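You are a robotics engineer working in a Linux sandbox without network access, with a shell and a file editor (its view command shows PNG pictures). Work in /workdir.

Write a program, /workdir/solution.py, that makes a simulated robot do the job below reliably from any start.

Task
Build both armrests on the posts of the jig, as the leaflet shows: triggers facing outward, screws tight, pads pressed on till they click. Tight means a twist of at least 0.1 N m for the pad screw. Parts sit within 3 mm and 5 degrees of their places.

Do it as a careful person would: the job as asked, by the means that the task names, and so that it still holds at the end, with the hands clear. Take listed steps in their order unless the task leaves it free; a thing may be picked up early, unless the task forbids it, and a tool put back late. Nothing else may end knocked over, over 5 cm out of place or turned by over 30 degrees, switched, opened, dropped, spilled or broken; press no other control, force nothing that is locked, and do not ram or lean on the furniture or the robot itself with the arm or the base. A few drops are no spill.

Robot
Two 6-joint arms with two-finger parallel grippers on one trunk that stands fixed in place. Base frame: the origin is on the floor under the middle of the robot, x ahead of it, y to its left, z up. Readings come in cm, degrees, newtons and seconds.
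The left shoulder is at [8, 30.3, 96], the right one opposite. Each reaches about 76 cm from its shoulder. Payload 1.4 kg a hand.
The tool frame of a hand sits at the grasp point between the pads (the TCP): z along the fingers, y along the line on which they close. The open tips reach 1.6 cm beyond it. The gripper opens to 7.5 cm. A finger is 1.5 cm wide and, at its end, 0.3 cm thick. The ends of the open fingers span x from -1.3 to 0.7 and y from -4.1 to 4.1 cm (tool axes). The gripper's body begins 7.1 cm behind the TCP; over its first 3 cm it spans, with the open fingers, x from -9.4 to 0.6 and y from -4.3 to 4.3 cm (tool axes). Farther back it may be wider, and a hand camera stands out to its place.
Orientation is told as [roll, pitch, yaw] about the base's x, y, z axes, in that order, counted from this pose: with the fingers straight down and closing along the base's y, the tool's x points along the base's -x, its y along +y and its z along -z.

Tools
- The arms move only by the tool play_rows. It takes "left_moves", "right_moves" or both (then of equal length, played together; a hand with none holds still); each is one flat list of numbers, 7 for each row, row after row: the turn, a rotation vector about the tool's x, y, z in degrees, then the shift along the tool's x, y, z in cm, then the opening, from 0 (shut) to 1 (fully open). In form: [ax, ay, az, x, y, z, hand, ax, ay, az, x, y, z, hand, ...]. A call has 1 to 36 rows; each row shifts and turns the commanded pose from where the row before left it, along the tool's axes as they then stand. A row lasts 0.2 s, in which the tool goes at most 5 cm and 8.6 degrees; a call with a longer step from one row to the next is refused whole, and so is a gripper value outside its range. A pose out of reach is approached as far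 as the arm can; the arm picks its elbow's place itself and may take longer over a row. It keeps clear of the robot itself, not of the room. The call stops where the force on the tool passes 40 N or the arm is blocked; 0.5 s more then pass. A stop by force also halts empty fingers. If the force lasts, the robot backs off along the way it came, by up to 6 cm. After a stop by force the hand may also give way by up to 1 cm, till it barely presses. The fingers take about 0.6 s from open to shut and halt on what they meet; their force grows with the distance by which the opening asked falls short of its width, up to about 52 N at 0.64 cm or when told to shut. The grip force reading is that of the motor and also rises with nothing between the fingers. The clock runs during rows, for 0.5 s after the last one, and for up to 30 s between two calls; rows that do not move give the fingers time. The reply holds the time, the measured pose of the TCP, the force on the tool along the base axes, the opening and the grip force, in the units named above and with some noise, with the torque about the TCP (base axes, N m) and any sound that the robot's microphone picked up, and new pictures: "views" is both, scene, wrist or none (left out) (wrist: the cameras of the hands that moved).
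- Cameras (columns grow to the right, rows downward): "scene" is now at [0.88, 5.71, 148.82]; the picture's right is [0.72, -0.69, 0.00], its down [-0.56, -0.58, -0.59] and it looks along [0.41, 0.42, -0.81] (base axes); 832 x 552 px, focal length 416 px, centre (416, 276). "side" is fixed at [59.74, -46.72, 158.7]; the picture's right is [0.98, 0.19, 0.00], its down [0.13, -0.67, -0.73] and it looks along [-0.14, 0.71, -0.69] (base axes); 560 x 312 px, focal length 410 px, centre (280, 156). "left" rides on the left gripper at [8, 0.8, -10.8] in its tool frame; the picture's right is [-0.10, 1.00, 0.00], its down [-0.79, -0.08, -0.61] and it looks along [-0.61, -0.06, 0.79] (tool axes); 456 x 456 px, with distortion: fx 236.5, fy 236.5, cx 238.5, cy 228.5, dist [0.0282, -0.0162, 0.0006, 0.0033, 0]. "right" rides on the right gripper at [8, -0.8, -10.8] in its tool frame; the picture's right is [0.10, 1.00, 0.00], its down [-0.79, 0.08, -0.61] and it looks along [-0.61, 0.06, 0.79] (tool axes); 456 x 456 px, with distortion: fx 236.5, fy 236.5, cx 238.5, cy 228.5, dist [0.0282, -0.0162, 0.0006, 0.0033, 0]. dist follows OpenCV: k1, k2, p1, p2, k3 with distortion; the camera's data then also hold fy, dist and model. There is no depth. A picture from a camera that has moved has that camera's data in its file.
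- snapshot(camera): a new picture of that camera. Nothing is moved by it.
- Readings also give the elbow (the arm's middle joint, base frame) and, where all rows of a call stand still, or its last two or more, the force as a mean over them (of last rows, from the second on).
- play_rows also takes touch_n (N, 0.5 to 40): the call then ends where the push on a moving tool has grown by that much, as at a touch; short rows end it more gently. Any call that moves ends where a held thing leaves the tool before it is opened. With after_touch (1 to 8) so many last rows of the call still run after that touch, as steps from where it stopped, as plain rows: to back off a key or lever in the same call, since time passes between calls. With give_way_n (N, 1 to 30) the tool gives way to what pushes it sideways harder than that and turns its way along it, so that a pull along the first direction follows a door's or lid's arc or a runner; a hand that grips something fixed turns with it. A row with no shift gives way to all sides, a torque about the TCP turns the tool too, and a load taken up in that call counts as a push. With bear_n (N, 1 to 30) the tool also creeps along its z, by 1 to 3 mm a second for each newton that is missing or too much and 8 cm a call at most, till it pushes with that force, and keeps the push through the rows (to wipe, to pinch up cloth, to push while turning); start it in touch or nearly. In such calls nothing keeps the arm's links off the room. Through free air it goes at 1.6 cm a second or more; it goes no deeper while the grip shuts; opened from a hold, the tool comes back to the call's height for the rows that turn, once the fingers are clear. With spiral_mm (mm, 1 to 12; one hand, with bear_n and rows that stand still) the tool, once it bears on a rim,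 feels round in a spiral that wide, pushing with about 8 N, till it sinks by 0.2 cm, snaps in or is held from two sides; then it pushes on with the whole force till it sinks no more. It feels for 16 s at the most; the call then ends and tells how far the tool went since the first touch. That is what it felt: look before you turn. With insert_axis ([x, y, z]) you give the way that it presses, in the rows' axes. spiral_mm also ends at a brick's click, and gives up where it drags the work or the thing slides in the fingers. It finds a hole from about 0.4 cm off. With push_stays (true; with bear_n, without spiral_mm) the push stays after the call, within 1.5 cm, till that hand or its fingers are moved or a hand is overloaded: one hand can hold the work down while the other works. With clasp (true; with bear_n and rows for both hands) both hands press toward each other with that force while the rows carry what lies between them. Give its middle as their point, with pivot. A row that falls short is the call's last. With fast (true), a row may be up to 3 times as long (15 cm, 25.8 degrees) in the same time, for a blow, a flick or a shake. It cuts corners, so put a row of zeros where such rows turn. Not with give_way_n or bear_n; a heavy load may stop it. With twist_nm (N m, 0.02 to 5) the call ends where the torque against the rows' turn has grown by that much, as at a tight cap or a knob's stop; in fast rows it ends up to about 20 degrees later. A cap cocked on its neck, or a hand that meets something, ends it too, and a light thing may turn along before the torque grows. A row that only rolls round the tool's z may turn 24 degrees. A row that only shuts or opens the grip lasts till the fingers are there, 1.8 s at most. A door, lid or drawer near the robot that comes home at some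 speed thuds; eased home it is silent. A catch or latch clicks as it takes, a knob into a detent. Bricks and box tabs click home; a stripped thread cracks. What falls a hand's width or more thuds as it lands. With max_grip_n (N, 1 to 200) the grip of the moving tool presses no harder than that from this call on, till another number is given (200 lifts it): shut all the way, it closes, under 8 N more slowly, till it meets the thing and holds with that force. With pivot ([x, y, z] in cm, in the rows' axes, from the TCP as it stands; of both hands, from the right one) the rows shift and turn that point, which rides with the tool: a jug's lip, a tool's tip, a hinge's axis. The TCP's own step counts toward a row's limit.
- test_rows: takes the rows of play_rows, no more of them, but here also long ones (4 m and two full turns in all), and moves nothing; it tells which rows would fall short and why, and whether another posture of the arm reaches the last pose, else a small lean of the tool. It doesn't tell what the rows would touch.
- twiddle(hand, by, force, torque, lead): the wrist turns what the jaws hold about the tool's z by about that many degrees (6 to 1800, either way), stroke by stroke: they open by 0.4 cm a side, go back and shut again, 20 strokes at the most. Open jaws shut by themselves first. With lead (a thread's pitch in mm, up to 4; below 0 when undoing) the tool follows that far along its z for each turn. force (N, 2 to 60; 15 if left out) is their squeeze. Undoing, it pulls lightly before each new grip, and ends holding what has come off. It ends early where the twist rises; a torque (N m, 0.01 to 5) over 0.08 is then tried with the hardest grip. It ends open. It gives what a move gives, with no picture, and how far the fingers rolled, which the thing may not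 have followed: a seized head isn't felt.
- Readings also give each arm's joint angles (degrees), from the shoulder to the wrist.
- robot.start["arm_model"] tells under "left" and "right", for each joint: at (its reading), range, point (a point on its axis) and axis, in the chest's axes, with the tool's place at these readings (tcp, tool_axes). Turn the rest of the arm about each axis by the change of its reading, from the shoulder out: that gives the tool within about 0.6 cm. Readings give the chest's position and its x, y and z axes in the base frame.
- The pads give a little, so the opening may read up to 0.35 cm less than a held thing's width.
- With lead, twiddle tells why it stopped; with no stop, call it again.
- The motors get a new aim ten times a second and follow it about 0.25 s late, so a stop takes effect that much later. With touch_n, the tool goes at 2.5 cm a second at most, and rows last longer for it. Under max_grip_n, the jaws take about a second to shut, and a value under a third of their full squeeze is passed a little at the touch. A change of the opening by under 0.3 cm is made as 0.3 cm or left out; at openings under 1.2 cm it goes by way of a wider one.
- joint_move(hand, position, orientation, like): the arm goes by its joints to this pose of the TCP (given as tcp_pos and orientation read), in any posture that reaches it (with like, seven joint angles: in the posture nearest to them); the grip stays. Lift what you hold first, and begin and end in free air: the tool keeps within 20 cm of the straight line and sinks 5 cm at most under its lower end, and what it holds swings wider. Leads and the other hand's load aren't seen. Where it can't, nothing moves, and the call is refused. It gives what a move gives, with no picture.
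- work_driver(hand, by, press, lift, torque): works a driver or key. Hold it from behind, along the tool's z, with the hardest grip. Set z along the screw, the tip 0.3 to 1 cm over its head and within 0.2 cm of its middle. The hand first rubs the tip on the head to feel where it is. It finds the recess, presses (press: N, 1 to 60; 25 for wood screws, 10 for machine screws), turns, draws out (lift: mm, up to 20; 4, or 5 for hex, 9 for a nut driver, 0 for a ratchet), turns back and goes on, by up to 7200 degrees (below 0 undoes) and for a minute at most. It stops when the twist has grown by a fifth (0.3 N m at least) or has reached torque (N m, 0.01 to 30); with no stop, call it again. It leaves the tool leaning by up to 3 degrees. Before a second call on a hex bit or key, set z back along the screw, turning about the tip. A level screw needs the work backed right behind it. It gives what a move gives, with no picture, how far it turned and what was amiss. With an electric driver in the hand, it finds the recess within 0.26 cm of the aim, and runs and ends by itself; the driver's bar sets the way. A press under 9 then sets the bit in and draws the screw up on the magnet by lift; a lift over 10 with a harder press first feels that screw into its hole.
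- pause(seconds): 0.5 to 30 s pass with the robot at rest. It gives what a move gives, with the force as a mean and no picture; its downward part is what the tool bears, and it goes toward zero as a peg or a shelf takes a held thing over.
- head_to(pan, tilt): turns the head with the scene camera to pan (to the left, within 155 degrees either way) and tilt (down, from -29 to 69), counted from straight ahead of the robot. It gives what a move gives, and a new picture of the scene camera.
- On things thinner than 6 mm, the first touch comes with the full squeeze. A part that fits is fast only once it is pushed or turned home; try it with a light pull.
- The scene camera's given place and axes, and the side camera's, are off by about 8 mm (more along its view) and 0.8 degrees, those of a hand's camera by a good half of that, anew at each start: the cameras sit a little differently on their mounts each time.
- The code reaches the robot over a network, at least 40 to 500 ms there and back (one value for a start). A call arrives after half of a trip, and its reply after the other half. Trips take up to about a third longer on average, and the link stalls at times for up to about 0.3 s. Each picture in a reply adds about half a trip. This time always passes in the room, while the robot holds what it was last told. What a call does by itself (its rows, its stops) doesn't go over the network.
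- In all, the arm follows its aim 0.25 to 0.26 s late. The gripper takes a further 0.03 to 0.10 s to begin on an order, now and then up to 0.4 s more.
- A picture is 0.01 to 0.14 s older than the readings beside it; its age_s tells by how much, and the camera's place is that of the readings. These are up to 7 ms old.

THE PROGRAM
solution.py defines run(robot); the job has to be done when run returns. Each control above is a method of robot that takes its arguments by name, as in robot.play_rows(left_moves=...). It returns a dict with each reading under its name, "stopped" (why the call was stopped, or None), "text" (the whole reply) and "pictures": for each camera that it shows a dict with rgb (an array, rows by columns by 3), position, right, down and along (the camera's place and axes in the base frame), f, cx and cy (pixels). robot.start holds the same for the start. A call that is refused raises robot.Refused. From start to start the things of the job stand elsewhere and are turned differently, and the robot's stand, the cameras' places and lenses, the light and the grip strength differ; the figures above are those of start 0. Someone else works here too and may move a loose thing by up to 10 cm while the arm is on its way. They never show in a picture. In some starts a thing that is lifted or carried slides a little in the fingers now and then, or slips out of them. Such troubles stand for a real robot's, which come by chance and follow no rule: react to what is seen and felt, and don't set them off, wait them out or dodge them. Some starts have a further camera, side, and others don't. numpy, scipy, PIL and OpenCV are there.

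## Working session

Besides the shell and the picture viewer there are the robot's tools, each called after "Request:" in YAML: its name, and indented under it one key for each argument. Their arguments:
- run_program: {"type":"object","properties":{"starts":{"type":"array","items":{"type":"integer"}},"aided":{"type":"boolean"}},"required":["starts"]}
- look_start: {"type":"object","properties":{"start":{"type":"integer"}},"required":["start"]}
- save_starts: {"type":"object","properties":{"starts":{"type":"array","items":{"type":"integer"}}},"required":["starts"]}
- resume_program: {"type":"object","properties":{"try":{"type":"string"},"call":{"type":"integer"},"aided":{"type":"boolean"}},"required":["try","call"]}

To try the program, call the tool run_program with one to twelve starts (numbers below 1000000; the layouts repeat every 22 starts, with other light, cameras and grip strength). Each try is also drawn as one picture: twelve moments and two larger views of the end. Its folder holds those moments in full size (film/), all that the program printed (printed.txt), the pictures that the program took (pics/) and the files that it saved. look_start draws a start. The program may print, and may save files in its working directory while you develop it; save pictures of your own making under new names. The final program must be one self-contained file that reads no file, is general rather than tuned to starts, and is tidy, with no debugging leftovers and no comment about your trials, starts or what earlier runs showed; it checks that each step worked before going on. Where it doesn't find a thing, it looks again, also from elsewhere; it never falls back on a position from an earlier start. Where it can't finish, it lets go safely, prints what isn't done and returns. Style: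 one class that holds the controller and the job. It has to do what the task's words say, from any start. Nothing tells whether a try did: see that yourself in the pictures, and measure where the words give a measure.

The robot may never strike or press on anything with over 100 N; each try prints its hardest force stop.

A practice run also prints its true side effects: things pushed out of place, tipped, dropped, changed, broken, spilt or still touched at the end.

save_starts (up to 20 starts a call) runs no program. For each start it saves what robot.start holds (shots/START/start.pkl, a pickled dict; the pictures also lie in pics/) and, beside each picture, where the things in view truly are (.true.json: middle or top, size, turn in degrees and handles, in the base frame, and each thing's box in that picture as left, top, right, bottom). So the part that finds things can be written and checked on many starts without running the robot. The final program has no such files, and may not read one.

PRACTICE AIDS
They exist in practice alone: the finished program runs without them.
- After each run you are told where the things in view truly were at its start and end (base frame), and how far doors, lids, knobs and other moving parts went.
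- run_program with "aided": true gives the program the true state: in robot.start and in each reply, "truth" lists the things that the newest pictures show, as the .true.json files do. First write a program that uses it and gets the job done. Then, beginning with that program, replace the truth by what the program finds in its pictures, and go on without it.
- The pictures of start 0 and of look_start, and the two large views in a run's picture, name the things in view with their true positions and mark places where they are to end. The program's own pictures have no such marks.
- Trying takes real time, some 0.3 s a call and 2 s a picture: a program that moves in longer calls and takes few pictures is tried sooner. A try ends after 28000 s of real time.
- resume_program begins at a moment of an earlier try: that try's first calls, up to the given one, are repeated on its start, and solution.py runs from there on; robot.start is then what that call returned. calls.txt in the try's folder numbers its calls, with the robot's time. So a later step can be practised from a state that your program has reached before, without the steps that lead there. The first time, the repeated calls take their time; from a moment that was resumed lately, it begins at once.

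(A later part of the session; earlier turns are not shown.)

View /workdir/v/b.png

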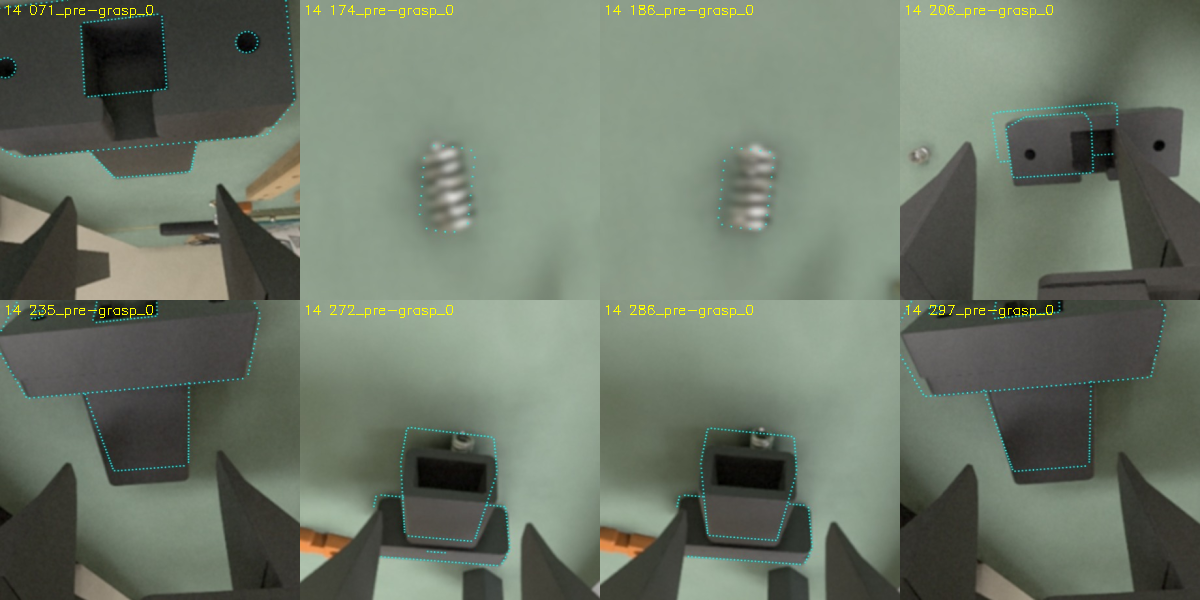

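```bash
cd /workdir; python3 - <<'E'
from ed import *
between('b4_detect.py','def resting','def brightness','''def resting(kind, pose, spread=0.6, turn=6):
    """A body that may slide and turn on the table; a fallen column may also lean on something."""
    leaning = kind == 'column' and pose[2, 2] < 0.7
    pivot = apply(pose, PARTS[kind].middle) if leaning else pose[:3, 3]
    part = loosened(kind, pose, [spread, spread, *((0.5, 5, 5) if leaning else (0.04, 0.15, 0.15)), turn], shift(*pivot))
    part.loose = True
    return part


''')
E
cat > t_h.py <<'E'
from off2 import *
from multiprocessing import Pool
def one(a):
    run,kind,name=a;D,L=loadrun(run,'inv');known=[t for t in D.things if not t.loose];out=[]
    for i in range(40,len(L)):
        P=L[i][2].get('pictures',{})
        if not P or 'scene' in P or L[i][0]!='play_rows' or any(s['held'] for s in L[i][3].values()): continue
        v=view_at(D,L,i);v.hand.sigma=None;eye=world(v.camera)[:3,3]
        for t in L[i][2].get('truth',[]):
            c=np.array(t['centre'])
            if t['name']==name and c[2]<79 and in_view(v,c[None],[])[0] and 17<norm(c-eye)<33:
                row=[]
                for rest in RESTS[kind]+FALLEN[kind]:
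                    r=detect(v,kind,known,c,4,2,[rest])
                    if r: s,p=r[0];p2,sh=recognise(v,kind,p,known);row.append('%.2f/%.2f(%d)'%(s,sh,np.degrees(np.arccos(np.clip(p2[2,2],-1,1)))))
                out.append('%s %d tilt%d z%.1f d%.0f: %s'%(run[4:],i,t['tilt'],c[2],norm(c-eye),' '.join(row)))
    fallen=[o for o in out if 'tilt0 ' not in o];up=[o for o in out if 'tilt0 ' in o]
    return fallen[::max(1,len(fallen)//7)]+up[::max(1,len(up)//4)]
if __name__=='__main__':
    for r in Pool(2).map(one,[('067_start14','column','arm column'),('067_start16','column','arm column'),('067_start10','column','arm column'),('067_start14','spring','trigger spring'),('067_start10','spring','trigger spring')]): print('\n'.join(r));print()
E
time python3 t_h.py
```

```text
start14 70 tilt87 z75.8 d32: 0.54/0.26(0) 0.76/0.83(87) 0.65/0.31(70) 0.65/0.31(179)
start14 245 tilt97 z76.4 d25: 0.45/0.24(0) 0.63/0.95(97) 0.49/0.27(69) 0.48/0.44(176)
start14 262 tilt97 z76.4 d25: 0.47/0.30(0) 0.73/0.89(90) 0.61/0.36(71) 0.65/0.38(178)
start14 268 tilt97 z76.4 d27: 0.52/0.24(0) 0.73/0.94(99) 0.61/0.23(72) 0.60/0.26(174)
start14 269 tilt97 z76.4 d24: 0.50/0.21(0) 0.74/0.95(98) 0.60/0.26(68) 0.59/0.63(171)
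start14 272 tilt97 z76.4 d19: 0.40/0.17(0) 0.50/0.45(84) 0.37/0.16(68) 0.39/0.28(176)
start14 283 tilt97 z76.4 d31: 0.54/0.28(0) 0.73/0.88(100) 0.63/0.32(68) 0.62/0.33(178)
start14 286 tilt97 z76.4 d19: 0.39/0.16(0) 0.49/0.32(82) 0.37/0.16(71) 0.39/0.27(176)
start14 296 tilt97 z76.4 d30: 0.51/0.28(0) 0.76/0.79(87) 0.58/0.27(68) 0.63/0.37(174)
start14 40 tilt0 z78.2 d24: 0.37/0.25(0) 0.43/0.25(80) 0.42/0.19(64) 0.38/0.19(176)
start14 87 tilt0 z78.2 d31: 0.59/0.84(0) 0.50/0.23(87) 0.60/0.37(71) 0.55/0.37(173)
start14 141 tilt0 z78.2 d22: 0.70/0.91(0) 0.56/0.24(87) 0.73/0.41(66) 0.76/0.48(176)
start14 211 tilt0 z78.2 d27: 0.36/0.19(0) 0.40/0.20(84) 0.38/0.28(68) 0.35/0.24(176)
start14 269 tilt0 z78.2 d23: 0.40/0.83(0) 0.43/0.27(93) 0.51/0.42(64) 0.55/0.34(177)

start16 87 tilt86 z77.0 d23: 0.44/0.36(0) 0.51/0.71(89) 0.54/0.35(68) 0.55/0.41(178)
start16 102 tilt86 z77.0 d25: 0.32/0.29(0) 0.41/0.72(88) 0.38/0.47(69) 0.37/0.42(174)
start16 163 tilt86 z77.0 d24: 0.44/0.36(0) 0.52/0.90(86) 0.52/0.47(68) 0.53/0.36(178)
start16 193 tilt86 z77.0 d24: 0.42/0.34(0) 0.52/0.91(82) 0.52/0.33(69) 0.52/0.42(177)
start16 213 tilt86 z77.0 d22: 0.38/0.31(0) 0.45/0.71(88) 0.49/0.32(67) 0.51/0.36(174)
start16 242 tilt86 z77.0 d23: 0.38/0.25(0) 0.50/0.81(81) 0.48/0.28(69) 0.48/0.40(177)
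start16 45 tilt0 z78.2 d24: 0.65/0.90(0) 0.46/0.45(81) 0.59/0.43(66) 0.53/0.50(177)
start16 69 tilt0 z78.2 d30: 0.64/0.93(0) 0.46/0.34(90) 0.69/0.47(63) 0.74/0.53(173)
start16 138 tilt0 z78.2 d26: 0.14/0.56(0) 0.13/0.54(90) 0.15/0.58(71) 0.13/0.39(171)
start16 170 tilt0 z78.2 d26: 0.63/0.95(0) 0.44/0.18(86) 0.69/0.51(68) 0.69/0.44(175)

start10 54 tilt108 z77.1 d28: 0.26/0.22(0) 0.28/0.20(84) 0.31/0.18(65) 0.29/0.25(177)
start10 66 tilt108 z77.1 d27: 0.39/0.20(0) 0.58/0.41(87) 0.50/0.26(68) 0.50/0.37(179)
start10 117 tilt108 z77.1 d25: 0.39/0.23(0) 0.48/0.28(79) 0.46/0.28(68) 0.42/0.24(175)
start10 145 tilt108 z77.1 d25: 0.40/0.24(0) 0.55/0.29(88) 0.55/0.28(70) 0.52/0.32(178)
start10 202 tilt108 z77.1 d24: 0.36/0.16(0) 0.50/0.91(106) 0.54/0.48(73) 0.51/0.20(177)
start10 209 tilt108 z77.1 d30: 0.33/0.20(0) 0.36/0.78(105) 0.37/0.13(67) 0.33/0.25(165)
start10 267 tilt108 z77.1 d29: 0.36/0.26(0) 0.47/0.34(83) 0.36/0.32(70) 0.40/0.38(175)
start10 271 tilt108 z77.1 d24: 0.48/0.20(0) 0.70/0.51(98) 0.59/0.26(66) 0.53/0.31(179)
start10 312 tilt108 z77.1 d30: 0.42/0.24(0) 0.40/0.50(86) 0.44/0.54(73) 0.40/0.28(178)
start10 351 tilt108 z77.1 d31: 0.45/0.21(0) 0.50/0.50(86) 0.49/0.15(67) 0.48/0.29(174)
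start10 376 tilt108 z77.1 d28: 0.40/0.21(0) 0.38/0.62(93) 0.45/0.21(67) 0.46/0.22(172)
start10 71 tilt0 z78.2 d26: 0.59/0.97(0) 0.34/0.40(87) 0.60/0.43(66) 0.53/0.41(178)
start10 142 tilt0 z78.2 d27: 0.54/0.89(0) 0.35/0.27(90) 0.48/0.25(72) 0.45/0.25(174)
start10 232 tilt0 z78.2 d33: 0.59/0.28(0) 0.39/0.35(74) 0.55/0.23(60) 0.57/0.19(166)
start10 278 tilt0 z78.2 d31: 0.63/0.87(0) 0.52/0.26(90) 0.41/0.33(67) 0.34/0.39(176)
start10 372 tilt0 z78.2 d28: 0.60/0.93(0) 0.45/0.16(88) 0.73/0.47(62) 0.72/0.51(174)

start14 168 tilt90 z74.6 d28: 0.42/0.33(0) 0.58/0.62(90)
start14 174 tilt90 z74.6 d18: 0.53/0.50(0) 0.60/0.56(90)
start14 179 tilt90 z74.6 d25: 0.53/0.44(0) 0.66/0.55(90)
start14 185 tilt90 z74.6 d26: 0.39/0.40(0) 0.58/0.61(90)
start14 245 tilt90 z74.6 d25: 0.37/0.30(0) 0.49/0.43(89)
start14 262 tilt90 z74.6 d28: 0.40/0.40(0) 0.64/0.81(90)
start14 268 tilt90 z74.6 d28: 0.47/0.50(0) 0.53/0.56(89)
start14 272 tilt90 z74.6 d17: 0.24/0.21(0) 0.24/0.42(89)
start14 283 tilt90 z74.6 d32: 0.46/0.00(0) 0.52/0.46(90)
start14 291 tilt90 z74.6 d27: 0.51/0.29(0) 0.52/0.53(90)
start14 63 tilt0 z74.9 d24: 0.64/1.00(0) 0.48/0.57(90)
start14 99 tilt0 z74.9 d24: 0.57/0.82(0) 0.41/0.44(90)
start14 122 tilt0 z74.9 d26: 0.70/1.00(0) 0.62/0.62(89)
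start14 143 tilt0 z74.9 d26: 0.69/1.00(0) 0.61/0.60(90)
start14 155 tilt0 z74.9 d19: 0.60/1.00(0) 0.44/0.48(89)

start10 182 tilt90 z74.6 d26: 0.33/0.36(0) 0.48/0.62(89)
start10 183 tilt90 z74.6 d26: 0.29/0.26(0) 0.44/0.41(89)
start10 195 tilt90 z74.6 d26: 0.53/0.25(0) 0.55/0.55(89)
start10 198 tilt90 z74.6 d32: 0.25/0.32(0) 0.54/0.58(89)
start10 220 tilt90 z74.6 d27: 0.34/0.44(0) 0.51/0.58(89)
start10 221 tilt90 z74.6 d26: 0.37/0.39(0) 0.57/0.55(89)
start10 257 tilt90 z74.6 d28: 0.37/0.38(0) 0.44/0.57(89)
start10 275 tilt90 z74.6 d29: 0.25/0.44(0) 0.39/0.64(89)
start10 291 tilt90 z74.6 d33: 0.40/0.38(0) 0.56/0.80(90)
start10 303 tilt90 z74.6 d23: 0.44/0.37(0) 0.48/0.59(89)
start10 66 tilt0 z74.9 d24: 0.48/0.92(0) 0.33/0.29(89)
start10 133 tilt0 z74.9 d26: 0.67/0.93(0) 0.56/0.62(90)
start10 165 tilt0 z74.9 d23: 0.51/0.68(0) 0.38/0.39(89)
start10 269 tilt0 z74.9 d33: 0.63/1.00(0) 0.62/1.00(89)

real	0m26.039s
user	0m49.074s
sys	0m1.276s
```

```bash
cd /workdir; python3 - <<'E'
from ed import *
between('d_look.py','    def rests(self','    def forget','')
between('d_look.py','    def take_stock','        for thing in earlier:','''    def candidates(self, view, kind, known, centre, reach):
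        """The parts of a kind that a view shows round a place: for each its score, its pose and whether it is beyond doubt."""
        eye, found = world(view.camera)[:3, 3], []
        for rests in [RESTS[kind]] + [[rest] for rest in FALLEN.get(kind, []) if kind in self.mislaid]:
            fallen = rests is not RESTS[kind]
            for score, pose in detect(view, kind, known, centre, reach, 4 + 4 * (kind in SHINY), rests):
                place = apply(inv(self.jig.pose), pose[:3, 3])[:2]
                on_trunk = pose[0, 3] < 17.5 and abs(pose[1, 3]) < 45
                plain, share = bool(kind not in SHINY or norm(pose[:3, 3] - eye) < 32), 0
                good = score > (0.25 if plain or kind == 'spring' else 0.15) and not on_trunk and (place == place.clip(*WORKING_AREA)).all()
                if good and plain:
                    pose, share = recognise(view, kind, pose, known)
                    least = (0.45, 1.03) if fallen and kind in SHINY else (0.68, 1.12) if fallen else (0.55, 1.12)
                    good = share > least[0] and score + share > least[1]
                if good:
                    sure = plain and score > 0.5 * (kind in ('plate', 'pad', 'trigger'))
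                    found.append(Record(merit=score + share - 0.05 * fallen, score=score, kind=kind, pose=pose, sure=sure))
        found.sort(key=lambda part: -part.merit)
        return [part for k, part in enumerate(found) if not any(same_place(part, better) for better in found[:k])]

    def take_stock(self, view, centre, reach):
        """Bring the list of loose parts up to date with what a view shows round a place; notes which of them it shows for sure."""
        view.hand.sigma, view.shown = None, []
        eye = world(view.camera)[:3, 3]
        earlier = [thing for thing in self.things if thing.loose and norm(thing.pose[:2, 3] - centre[:2]) < reach]
        known = [thing for thing in self.things if thing not in earlier]
        for kind in LOOKS:
            for part in self.candidates(view, kind, known, centre, reach):
                distance = norm(part.pose[:3, 3] - eye)
                twin = min((t for t in earlier if t.kind == kind), key=lambda t: norm(top_of(t) - top_of(part)), default=None)
                if twin is None or not same_place(twin, part, 1.8):
                    twin = body(kind, part.pose)
                    twin.loose, twin.distance = True, np.inf
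                    self.things.append(twin)
                else:
                    earlier.remove(twin)
                if distance < max(twin.distance, PARTS[kind].distance + 6):
                    twin.pose, twin.distance, twin.score = part.pose, distance, part.score
                twin.sure |= part.sure
                known.append(twin)
                view.shown += [twin] * part.sure
''')
sub('b4_detect.py','def loosened(','''def same_place(one, other, small=1.0):
    """Whether two sightings of a kind of part are of the same one; small parts count as two if they are farther apart than small."""
    return norm(top_of(one)[:2] - top_of(other)[:2]) < (small if one.kind in SHINY else 2.3 if one.kind == 'trigger' else 3.8)


def loosened(''')
sub('f_job.py',"options, least = [], 0.5 if kind in SHINY else 0.65","options, least = [], (0.5 if kind in SHINY else 0.65) - 0.15 * has_fallen(thing)")
sub('e_plan.py','abs(tools[:, 2, 1]) < 0.1','abs(tools[:, 2, 1]) < 0.2')
sub('e_plan.py','abs(thing.pose[2] @ grasp.pose[:, 1]) < 0.1','abs(thing.pose[2] @ grasp.pose[:, 1]) < 0.2')
between('b1_shapes.py','# Points on which the fingers press','DRIVER_STOWED','''# Where a fingertip catches the far side of a long part: how far from its axis, where along it, how high, and how hard it presses down.
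HOOKS = {'pad': (2.9, (-8, -4, 4, 8), 2.4, 4), 'plate': (2.8, (-5.5, -2, 2, 5.5), 0.4, 0)}
''')
between('e_plan.py','            back = ((middle','                moves = ','''            if thing.kind in HOOKS:
                side, places, height, force = HOOKS[thing.kind]
                across = along @ pose[:3, 0]
                spots = [apply(pose, [-np.sign(across) * side, y, height]) for y in places if abs(across) > 0.75]
            else:
                back = ((middle - spheres[spheres[:, 2] < TABLE + 1.5, :3]) @ along).max() + 0.9
                spots, force = [np.r_[(middle - back * along)[:2], TABLE + 0.4]], 0
            for spot in spots:
                # Drawn by one end, a long part trails behind the fingers.
                trails = (2 * ((spot - middle) @ pose[:3, 1]) * pose[:3, 1] + ways) @ [1, 1j, 0]
                turns = np.angle(trails / trails[0], deg=True) if thing.kind in HOOKS else np.zeros(len(ways))
''')
sub('e_plan.py',"spots[:, 2] -= apply(tools, hand_beads(0)[:2 * len(FINGER), :3])[..., 2].min(-1)","spots[:, 2] -= apply(tools, list(itertools.product((0.65, -0.45), (0.3, -0.3), [1.55])))[..., 2].min(-1)")
sub('e_plan.py',"opening=0, table=False, partner=False, spare=0.4)","opening=0, partner=False, spare=0.4)")
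sub('e_plan.py',"            merits = np.minimum(gap, 1) + 0.01 * np.minimum(room[chosen], 10) - 0.002 * tilt[chosen] - 0.1 * abs(aside[chosen])",
"""            steepness = -(0.03 if pressing else 0.002) * tilt[chosen]
            merits = np.minimum(gap, 0.4) + 0.01 * np.minimum(room[chosen], 10) + steepness - 0.1 * abs(aside[chosen])""")
sub('e_plan.py',"return min(gap[merits.argmax()], 1), tools","return min(gap[merits.argmax()], 0.4), tools")
sub('e_plan.py',"found += [(cost - 3 * gap, arm, tool, way, force)] * int(gap > 0.03)","""if gap > 0.03:
                        found.append((cost - 5 * gap + force * tool[2, 2], arm, tool, way, force))""")
sub('e_plan.py',"sorted(strokes, key=first)[:60]:\n            if np.isfinite(cost) and len(found) < 6:","sorted(strokes, key=first)[:80]:\n            if np.isfinite(cost) and len(found) < 12:")
sub('e_plan.py',"abs(spot[1]) - 30) < 76:","abs(spot[1]) - 30) < 77:")
E
sed -n '/def choose_stroke/,/def poke/p' src/e_plan.py; sed -i "s/fmt(apply(tool,FINGER_ENDS))/str(apply(tool,FINGER_ENDS))/" sim.py; python3 t_r.py
```

```text
    def choose_stroke(self, thing):
        """How to rake a part that no grasp gets at into the open: arm, first tool pose, way and downward force."""
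        pose, middle, boxes, strokes = thing.pose, top_of(thing), self.obstacles([thing]), []
        spheres = place_beads(pose, box_beads(BOXES[thing.kind]))
        for heading, length in itertools.product(yaw_of(self.jig.pose) + np.arange(0, 360, 15), (4, 7, 10, 13)):
            along = rot(Z, heading)[:3, 0]
            ways = np.outer(np.linspace(0, length, 14), along)
            if thing.kind in HOOKS:
                side, places, height, force = HOOKS[thing.kind]
                across = along @ pose[:3, 0]
                spots = [apply(pose, [-np.sign(across) * side, y, height]) for y in places if abs(across) > 0.75]
            else:
                back = ((middle - spheres[spheres[:, 2] < TABLE + 1.5, :3]) @ along).max() + 0.9
                spots, force = [np.r_[(middle - back * along)[:2], TABLE + 0.4]], 0
            for spot in spots:
                # Drawn by one end, a long part trails behind the fingers.
                trails = (2 * ((spot - middle) @ pose[:3, 1]) * pose[:3, 1] + ways) @ [1, 1j, 0]
                turns = np.angle(trails / trails[0], deg=True) if thing.kind in HOOKS else np.zeros(len(ways))
                moves = shift(*(spot + ways).T) @ rot(Z, turns) @ shift(*-spot)
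                gaps = box_gap(place_beads(moves, spheres), *boxes)
                if gaps.min() > min(gaps[0], 0.5) - 0.1 and np.hypot(spot[0] - 6, abs(spot[1]) - 30) < 77:
                    thing.pose = moves[-1] @ pose
                    cost = self.ease_of_pick(thing) + 0.15 * length + self.random.uniform(0, 0.3 * thing.tries)
                    strokes.append((cost, spot, ways[-1] + 0.5 * along, force))
                    thing.pose = pose
        found = []
        for cost, spot, way, force in sorted(strokes, key=first)[:80]:
            if np.isfinite(cost) and len(found) < 12:
                for arm in self.arms.values():
                    gap, tool = self.poke(arm, thing, spot, way, force)
                    if gap > 0.03:
                        found.append((cost - 5 * gap + force * tool[2, 2], arm, tool, way, force))
        if not found:
            raise Trouble('no hand gets at the %s' % thing.kind)
        return min(found, key=first)[1:]

    def poke(self, arm, thing, spot, way, pressing):
['G', 'RAKEl [68.14  6.85 74.76] [0.00 10 0.00] [11 82 35 28 70 87]', 'coL=1.3', 'coR~6.8'] 48.26841735839844
['RAKEl [79.62  9.46 76.83] [-9.09 5.25 0.00] [15 94 24 -0.24 99 113]', 'paL~8.9'] 67.54253816604614
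```

```bash
cd /workdir && wc -l src/*.py && cat solution.py && cat dev.json && cat mk.py && cat x18.py
```

```text
   218 src/a_geo.py
   196 src/b1_shapes.py
    89 src/b2_models.py
   273 src/b3_vision.py
   162 src/b4_detect.py
   358 src/c_motion.py
   335 src/d_look.py
   165 src/e_plan.py
   520 src/f_job.py
   166 src/g_main.py
  2482 total
import sys;sys.path.insert(0,'/workdir')
from x18 import run
{"real":1500,"troubles":7}
"""Builds final.py from src/, without the development notes."""
import ast,glob,re
src=''.join(open(f).read() for f in sorted(glob.glob('/workdir/src/*.py')))
tree=ast.parse(src);lines=src.split('\n');drop=set()
for n in ast.walk(tree):
    if isinstance(n,ast.Expr) and isinstance(n.value,ast.Call) and isinstance(n.value.func,ast.Attribute) and n.value.func.attr in('note','checkpoint'):
        drop|=set(range(n.lineno-1,n.end_lineno))
body='\n'.join(l for k,l in enumerate(lines) if k not in drop).rstrip('\n')
head='''"""Builds both armrests on the posts of the jig.

The head camera finds the jig and the parts, and pictures of the jig calibrate the arms and their cameras. One hand
brings each part to its seat while the cameras of both hands watch it. The electric driver tightens the screws till its
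clutch clicks, and the pads are pressed on till they snap home.
"""
'''
out=head+body+'\n\n\ndef run(robot):\n    ArmrestBuilder(robot).run()\n'
compile(out,'final.py','exec');open('/workdir/final.py','w').write(out);print(len(out.split('\n')),'lines')
from devb import *
class Exp(Dev):
    drop=False
    def put_down(s,arm,pose):
        if not s.drop: return super().put_down(arm,pose)
        s.drop=False;k=arm.held.kind;rng=np.random.default_rng(s.n)
        for _ in range(30):
            goal=shift(z=rng.uniform(5,11))@pose@rot(Z,rng.uniform(-40,40))@rot(Y,rng.uniform(-35,35))@rot(X,rng.uniform(-25,25))@inv(arm.grip)
            q=inverse(arm,goal)
            if joint_room(q)>0 and s.clearance(arm,q)>2: break
        s.travel(arm,goal);s.jaws(arm,arm.width+1.5);s.call('pause',seconds=2)
        s.note('DROPPED',k,goal[:3,3]);s.tell(k,goal[:3,3]);s.lose(arm)
    def attempt(s,f):
        try: s.free_hands();f()
        except Trouble as e: s.note('XT',e);s.counted=False
def run(robot):
    D=Exp(robot)
    try:
        D.set_up();D.checkpoint('setup');D.take_inventory();D.checkpoint('inv')
        far=[t for t in D.loose('pad') if t.pose[0,3]>75]
        behind=[t for t in D.loose('screw') if apply(inv(D.jig.pose),t.pose[:3,3])[0]>6 and abs(apply(inv(D.jig.pose),t.pose[:3,3])[1])<10]
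        if far:
            for k in range(5):
                t=max(D.loose('pad'),key=lambda t:t.pose[0,3])
                if t.pose[0,3]<55: break
                D.attempt(lambda:D.carry(*D.look_at(t),False));D.tell('pad',np.array([75,14]))
        elif behind:
            for k in range(4):
                D.attempt(lambda:D.note('GATHERED',D.gather('column')))
        else:
            for kind in ('column','spring','column','spring','column'):
                if time.time()-D.t0>1000: break
                D.drop=True;D.attempt(lambda:D.carry(*D.find(kind),False))
                for k in range(5):
                    if not D.counted: D.attempt(D.take_inventory)
                    down=[t for t in D.loose(kind) if has_fallen(t)]
                    D.note('STATE',[(fmt(t.pose[:2,3]),fmt(t.pose[2,:3])) for t in D.loose(kind)])
                    if not down: break
                    D.attempt(lambda:D.carry(*D.look_at(down[0]),False))
                    for t in D.loose(kind)[-1:]: D.tell(kind,t.pose[:3,3])
        D.note('DONE')
    except Halt: D.note('HALTED')
    except Exception: D.note('FAILED',traceback.format_exc()[-700:])
    finally: D.save()
```

```bash
cd /workdir && cat src/g_main.py && cat full.py devb.py sm.py
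```

```text
    # ------------------------------------------------------------ the job

    def lacking(self, kind):
        """How many parts of a kind are still to be mounted."""
        return PARTS[kind].count - sum(part.kind == kind for post in self.posts for part in post.parts.values())

    def take_inventory(self):
        """Find all loose parts; a screw may also lie in a plate."""
        self.survey()
        for kind in ('column', 'pad', 'plate', 'trigger', 'spring'):
            self.locate(kind, self.lacking(kind))
        if not self.locate('screw', self.lacking('screw'), sweep=False):
            riders = 0
            for plate in self.loose('plate'):
                view, plate = self.look_at(plate)
                riders += bool(plate and self.rider(view, plate))
            if not self.locate('screw', self.lacking('screw') - riders):
                self.doubtful = self.loose('plate')
        self.things = [thing for thing in self.things if thing.sure or not thing.loose]
        self.counted = True

    def rider(self, view, plate):
        """The end of a plate near which a screw lies in it, or 0."""
        if sum(thing.sure for thing in self.loose('screw')) >= self.lacking('screw') or plate.tries > 4:
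            return 0
        strength, place = clutter(view, plate, [thing for thing in self.things if thing is not plate])
        self.note('clutter', strength, place, pictures=[(view, [plate])])
        return np.copysign(1, place) if strength > 0.14 or plate in self.doubtful else 0

    def gather(self, step):
        """Bring one of those parts of later steps into the open that the growing armrests would put out of reach; returns whether there was one."""
        for thing in [thing for thing in self.things if thing.loose and thing.sure and thing.tries < 5]:
            before = STEPS[:STEPS.index(thing.kind)]
            if step in before and norm(thing.pose[:2, 3] - self.jig.pose[:2, 3]) < 28:
                present = self.things
                self.things = [other for other in present if not (other.loose and other.kind in before)] + [
                    part for post in self.posts for kind, part in post.plan.items() if kind in before]
                later = self.ease_of_pick(thing)
                self.things = present
                if later > 1.3 and later >= self.ease_of_pick(thing) + 0.3:
                    self.note('GATHER', thing.kind, thing.pose[:2, 3], later)
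                    self.carry(*self.look_at(thing), False)
                    return True
        return False

    def carry(self, view, thing, direct=True):
        """Take a part that a view has just shown one move nearer to its seat."""
        if thing is None:
            raise Trouble('a part is no longer where it was')
        thing.tries += 1
        end = self.rider(view, thing) if thing.kind == 'plate' and direct else 0
        move = self.choose_move(thing, self.open_seats(thing.kind), direct and not end)
        if move is None:
            self.rake(thing)
            return
        self.note('MOVE', thing.kind, thing.pose[:2, 3], move.arm.name, move.cost, move.seat and (move.seat.post.side, move.seat.name), bool(move.grasp.twists), inverse(move.arm, thing.pose @ move.grasp.approach), inverse(move.arm, move.target @ move.grasp.pose))
        self.pick(move.arm, thing, move.grasp)
        if move.seat:
            self.insert(move.arm, move.seat, move.grasp)
            return
        if end:
            self.doubtful = [plate for plate in self.doubtful if plate is not thing]
            self.tip_out(move.arm, end, move.target[:3, 3])
        self.put_down(move.arm, move.target)
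        if end:
            self.survey()
            self.locate('screw', self.lacking('screw'), sweep=False)

    def free_hands(self):
        """Draw the hands back from whatever they are near, and put away what they hold."""
        for arm in self.arms.values():
            for _ in range(5):
                if self.clearance(arm, self.joints(arm), partner=False) < 1:
                    higher = inverse(arm, shift(z=2) @ self.tool(arm))
                    self.drive(arm, [higher if joint_room(higher) > 0 else self.joints(arm) - [0, 2, 0, 0, 0, 0]], learn=0)
        for arm in self.arms.values():
            if arm.held and arm.width < 0.25:
                self.lose(arm)
            elif arm.held is self.driver is not None:
                self.stow_driver(arm)
            elif arm.held:
                self.park(self.other(arm))
                self.set_aside(arm)

    def mount(self, kind):
        for post in self.posts:
            for part in post.parts.values():
                part.pose = part.usual
        if not self.gather(kind):
            self.carry(*self.find(kind))

    def press_pad(self, post):
        self.press_home(post.parts['pad'])
        post.tight.add('pad')

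    def tighten(self):
        """Drive home all screws that are not yet tight."""
        screws = [(post, hole) for post in self.posts for hole in holes(post) if hole not in post.tight]
        arm = self.draw_driver([self.seats('bit', *screw) for screw in screws])
        for post, hole in screws:
            for _ in range(3):
                seats = self.seats('bit', post, hole)
                seat = seats[self.best_pose(arm, [seat.host.pose @ seat.offset for seat in seats], seats[0].part.entry + 1.5)]
                self.set_bit(arm, seat)
                if self.run_screw(arm, seat):
                    post.tight.add(hole)
                    self.note('TIGHT', post.side, hole)
                    break
            else:
                raise Trouble('a screw does not come tight')
        self.stow_driver(arm)

    def to_do(self):
        """What is left of the job, in the leaflet's order: for each step its name and the action that takes it further."""
        if not self.posts:
            return [('find the jig and build the armrests', self.set_up)]
        steps = [('find the parts', self.take_inventory)] * (not self.counted)
        for kind in STEPS:
            if kind == 'pad':
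                steps += [('tighten the screws', self.tighten)] * any(set(holes(post)) - post.tight for post in self.posts)
                steps += [('press a pad home', partial(self.press_pad, post)) for post in self.posts if 'pad' in set(post.parts) - post.tight]
            if self.open_seats(kind):
                steps.append(('mount a %s' % kind, partial(self.mount, kind)))
        return steps + [('take the hands clear', partial(self.park, *self.arms.values()))] * any(map(self.astir, self.arms.values()))

    def progress(self):
        return sum(len(post.parts) + len(post.tight) for post in self.posts)

    def build(self):
        """Work through the steps; after a setback, tidy up, look at the bench anew and go on."""
        best, idle, upset = 0, 0, False
        while self.to_do() and idle < 24 and self.setbacks < 9:
            name, action = self.to_do()[0]
            try:
                if upset and self.posts:
                    self.free_hands()
                upset = False
                action()
            except (Trouble, self.robot.Refused) as trouble:
                print('Setback while trying to %s: %s' % (name, trouble))
                self.note('TROUBLE', trouble)
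                self.setbacks, self.counted, upset = self.setbacks + 1, False, True
            self.checkpoint('%04d' % self.n)
            idle += 1
            if self.progress() > best:
                best, idle, self.setbacks = self.progress(), 0, 0

    def run(self):
        try:
            self.build()
        finally:
            left = [name for name, _ in self.to_do()]
            if left:
                self.let_go()
            print('Not done: %s.' % '; '.join(left) if left else 'Both armrests are built.')

    def let_go(self):
        """Put away what the hands hold and take them clear; failing that, open them where they are."""
        for _ in range(2):
            try:
                self.free_hands()
                self.park(*self.arms.values())
                return
            except (Trouble, self.robot.Refused) as trouble:
                print('Setback while letting go: %s' % trouble)
from devb import *
import json
def run(robot):
    state=None
    if robot.start['time_s']>1:
        state=json.load(open('/workdir/resume.json'))
        if isinstance(state,list): state=min(state,key=lambda f:abs(pickle.load(open(f,'rb')).get('when',0)-robot.start['time_s']))
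    D=Dev(robot,state)
    try: D.build();D.note('DONE' if not D.to_do() else 'GAVEUP')
    except Halt: D.note('HALTED')
    except Exception: D.note('FAILED',traceback.format_exc()[-700:])
    finally: D.save()
import pickle,sys,glob,os,traceback,time
SRC=''.join(open(f).read() for f in sorted(glob.glob('/workdir/src/*.py')))
open('/tmp/SRC.py','w').write(SRC)
exec(compile(SRC,'/tmp/SRC.py','exec'))
np.set_printoptions(precision=2,suppress=True,linewidth=220)
KIND={'arm column':'column','height trigger':'trigger','trigger spring':'spring','pad plate':'plate','pad screw':'screw','arm pad':'pad','electric cross screwdriver':'driver'}
def overlay(view,items,others=None,box=None,sc=2,gam=.75):
    rgb=np.clip(view.rgb,0,255)
    if box is None: box=(0,0,rgb.shape[1],rgb.shape[0])
    x0,y0,x1,y1=box
    im=cv2.warpAffine(rgb,np.array([[sc,0,-x0*sc],[0,sc,-y0*sc]],float),(int((x1-x0)*sc),int((y1-y0)*sc)),flags=cv2.INTER_CUBIC)
    im=(255*(np.clip(im[...,::-1],0,255)/255.)**gam).astype(np.uint8).copy()
    for it in items:
        p,n,uv,_=outline_points(view,it,items if others is None else others)
        for u,nn in zip((uv-[x0,y0])*sc,n): cv2.circle(im,tuple(int(x) for x in np.round(u*16)),10,(255,255,0),-1,cv2.LINE_AA,4)
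    return im
def around(view,p,half): 
    u=project(view,np.array(p,float));return (u[0]-half,u[1]-half,u[0]+half,u[1]+half)
def fmt(a):
    if isinstance(a,np.ndarray): return '['+' '.join('%.2f'%x if abs(x)<10 else '%.0f'%x for x in a.ravel())+']'
    return '%.2f'%a if isinstance(a,(float,np.floating)) else str(a)
import json
class Halt(Exception): pass
class R0: start={}
class Dev(ArmrestBuilder):
    troubles=0
    def __init__(s,robot,state=None):
        s.log=[('start',{},dict(robot.start),{})];s.marks=[];s.out=open('notes.txt','w',buffering=1);s.t0=time.time()
        if state is None: s.n=0;super().__init__(robot)
        else: vars(s).update(pickle.load(open(state,'rb')));s.sounds=[];s.robot=robot;s.reply=robot.start;s.log*=s.n+1;[vars(a).setdefault('lens',make_view(pickle.load(open('/workdir/shots/14/start.pkl','rb'))['pictures'][a.name],None,[])) for a in s.arms.values()];[vars(a).setdefault('friction',np.ones(6)) for a in s.arms.values()];[vars(p).setdefault('driven',{}) for p in s.posts];vars(s).setdefault('last_seen',np.zeros(3));vars(s).setdefault('mislaid',set())
    def checkpoint(s,tag):
        if s.counted and not os.path.exists('state_inventory.pkl') and tag!='inventory': s.checkpoint('inventory')
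        if not os.path.exists('state_setup.pkl') and tag!='setup': s.checkpoint('setup')
        s.when=s.reply['time_s'];s.truths(tag)
        pickle.dump({k:v for k,v in vars(s).items() if k not in('robot','log','marks','out','t0','reply','troubles')},open('state_%s.pkl'%tag,'wb'));s.note('CHECKPOINT',tag,'t=%.0f real=%.0f'%(s.reply['time_s'],time.time()-s.t0))
    def note(s,*a,pictures=()):
        print(s.n,*map(fmt,a),file=s.out);s.troubles+=a[0]=='TROUBLE'
        for k,(v,items) in enumerate(pictures):
            it=[i for i in items if i.kind not in('jig','finger')][-1] if any(i.kind not in('jig','finger') for i in items) else items[0]
            c=apply(world(it),PARTS[it.kind].marks[0] if it.kind in PARTS else [0,0,0]);half=dict(pad=170,plate=130,column=130,driver=90,trigger=70).get(it.kind,48)
            cv2.imwrite('o%03d_%s_%d.jpg'%(s.n,a[0].split()[0],k),overlay(v,items,box=around(v,c,half),sc=230/half,gam=.7),[1,92])
    def call(s,control,**k):
        if s.robot is not R0:
            lim=json.load(open('/workdir/dev.json'))
            if time.time()-s.t0>lim['real'] or s.troubles>lim['troubles']: raise Halt('dev limit')
        d=super().call(control,**k);s.n+=1
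        s.log.append((control,k,dict(d),{h:dict(q=s.joints(a),aim=a.aim.copy(),read=a.read.copy(),slack=a.slack.copy(),width=a.width,mount=a.mount,held=a.held and a.held.kind,grip=a.grip,base=a.base,offset=a.offset) for h,a in s.arms.items()}))
        if d.get('truth') and d.get('pictures'): s.seen_truth={(t['name'],tuple(t['centre'])):t for t in d['truth'] if t['name'] in KIND}
        extra=[l for l in d['text'].split('\n') if 'sound' in l.lower() or 'click' in l.lower() or 'heard' in l.lower()]
        if d.get('stopped') or extra: s.note('!! stopped',d.get('stopped'),extra)
        return d
    def play(s,arm,aims,**k):
        d=super().play(arm,aims,**k);s.log[-1][3][arm.name]['aim']=arm.aim.copy();return d
    def truths(s,tag):
        T=[t for t in getattr(s,'seen_truth',{}).values()]
        s.note('  truth',' '.join('%s(%.1f %.1f %.1f y%s t%s)'%(KIND[t['name']][:3],*t['centre'],t.get('yaw') and int(t['yaw']),t.get('tilt')) for t in T if t['centre'][2]>79.5 and KIND[t['name']]!='driver' or t.get('tilt',0)>4 and KIND[t['name']]!='screw'))
    def mark(s,*tag): s.marks.append((len(s.log)-1,*tag))
    def save(s): pickle.dump(s.log,open('log.pkl','wb'));s.note('END t=%.0f real=%.0f cpu=%.0f'%(s.reply['time_s'],time.time()-s.t0,time.process_time()))
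    def tell(s,kind,near,cam='scene'):
        d=s.call('snapshot',camera=cam)
        T=[t for t in d.get('truth',[]) if KIND.get(t['name'])==kind and norm(np.array(t['centre'][:2])-near[:2])<9]
        s.note('TRUTH',kind,[(t['centre'],t.get('yaw'),t.get('tilt'),{k:v for k,v in t.items() if k not in('name','centre','size','yaw','tilt','foot_top_z')}) for t in T]);return T
import sys,glob,re
# compact summary of runs
for d in sorted(sum((glob.glob('runs/%s'%a) or glob.glob('runs/%s_*'%a) for a in sys.argv[1:]),[]),key=lambda d:(d[:8],int(d.split('start')[-1]))):
    out=[];L=open(d+'/notes.txt').read().split('\n');m0=0;dips=0
    for k,l in enumerate(L):
        w=l.split()
        if len(w)<2 or not w[0].isdigit(): continue
        n=w[0]
        if w[1]=='MOVE':
            m0=int(n);dips=0;arm='L' if ' left ' in l else 'R'
            if ' None ' in l: out.append('%s>%s'%(w[2][:2],'~'*(' True ' in l)))
        elif w[1] in('probed','bit','pad'): dips+=1
        elif w[1]=='INSERTED':
            sh,a,b=[float(x) for x in re.findall(r'-?[\d.]+',l.split(w[2])[1])[:3]]
            odd=sh<(0.5 if w[2]=='screw' else 0.75) or a>dict(screw=.2,pad=.2).get(w[2],.11)
            out.append('%s%s%d/%d%s'%(w[2][:2],arm,dips,int(n)-m0,'(@%s %.2f %.2f %.2f)'%(n,sh,a,b) if odd else ''));dips=0
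        elif w[1]=='TIGHT': out.append('T%d'%dips);dips=0
        elif w[1]=='rubbed': out.append('r')
        elif w[1]=='GATHER': out.append('G')
        elif w[1]=='NARROW': out.append('N@'+n)
        elif w[1]=='tipped': out.append('tip@'+n)
        elif w[1]=='TROUBLE': out.append('\n   !!%s %s\n  '%(n,' '.join(w[2:])[:90]))
        elif w[1]=='!!' and w[3]!='None' : out.append('stop@%s(%s)'%(n,' '.join(w[3:])[15:70]))
        elif w[1]=='!!' and 'click' not in l: out.append('%s@%s'%(w[-1].strip("']"),n))
        elif w[1]=='CHECKPOINT' and w[2]=='inventory': out.append('inv%s'%n)
        elif w[1]=='FAILED': out.append('\n   FAILED@%s %s'%(n,' / '.join(x.strip() for x in L[k+1:] if x.strip() and not x[0].isdigit() and '^' not in x and '~' not in x)[-260:]))
        elif w[1] in('HALTED','DONE','GAVEUP'): out.append(w[1])
        elif w[1]=='END': out.append('@'+' '.join([n]+w[2:]))
    print(d[5:].replace('_start','_')+':',*out)
```

```bash
cd /workdir && cp -r src src_v8 && echo '{"real":4500,"troubles":7}' > dev.json && printf "import sys;sys.path.insert(0,'/workdir')\nfrom full import run\n" > solution.py && sed -i "s/        elif w\[1\]=='GATHER': out.append('G')/        elif w[1]=='GATHER': out.append('G')\n        elif w[1]=='RAKE': out.append('RAKE@'+n)/" sm.py && grep -n "RAKE" src/*.py sm.py | cut -c1-160; python3 -c "
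import devb; print('ok')"
```

```text
src/f_job.py:80:        self.note('RAKE', thing.kind, arm.name, apply(tool, FINGER_ENDS), way, force, inverse(arm, tool))
sm.py:20:        elif w[1]=='RAKE': out.append('RAKE@'+n)
ok
```

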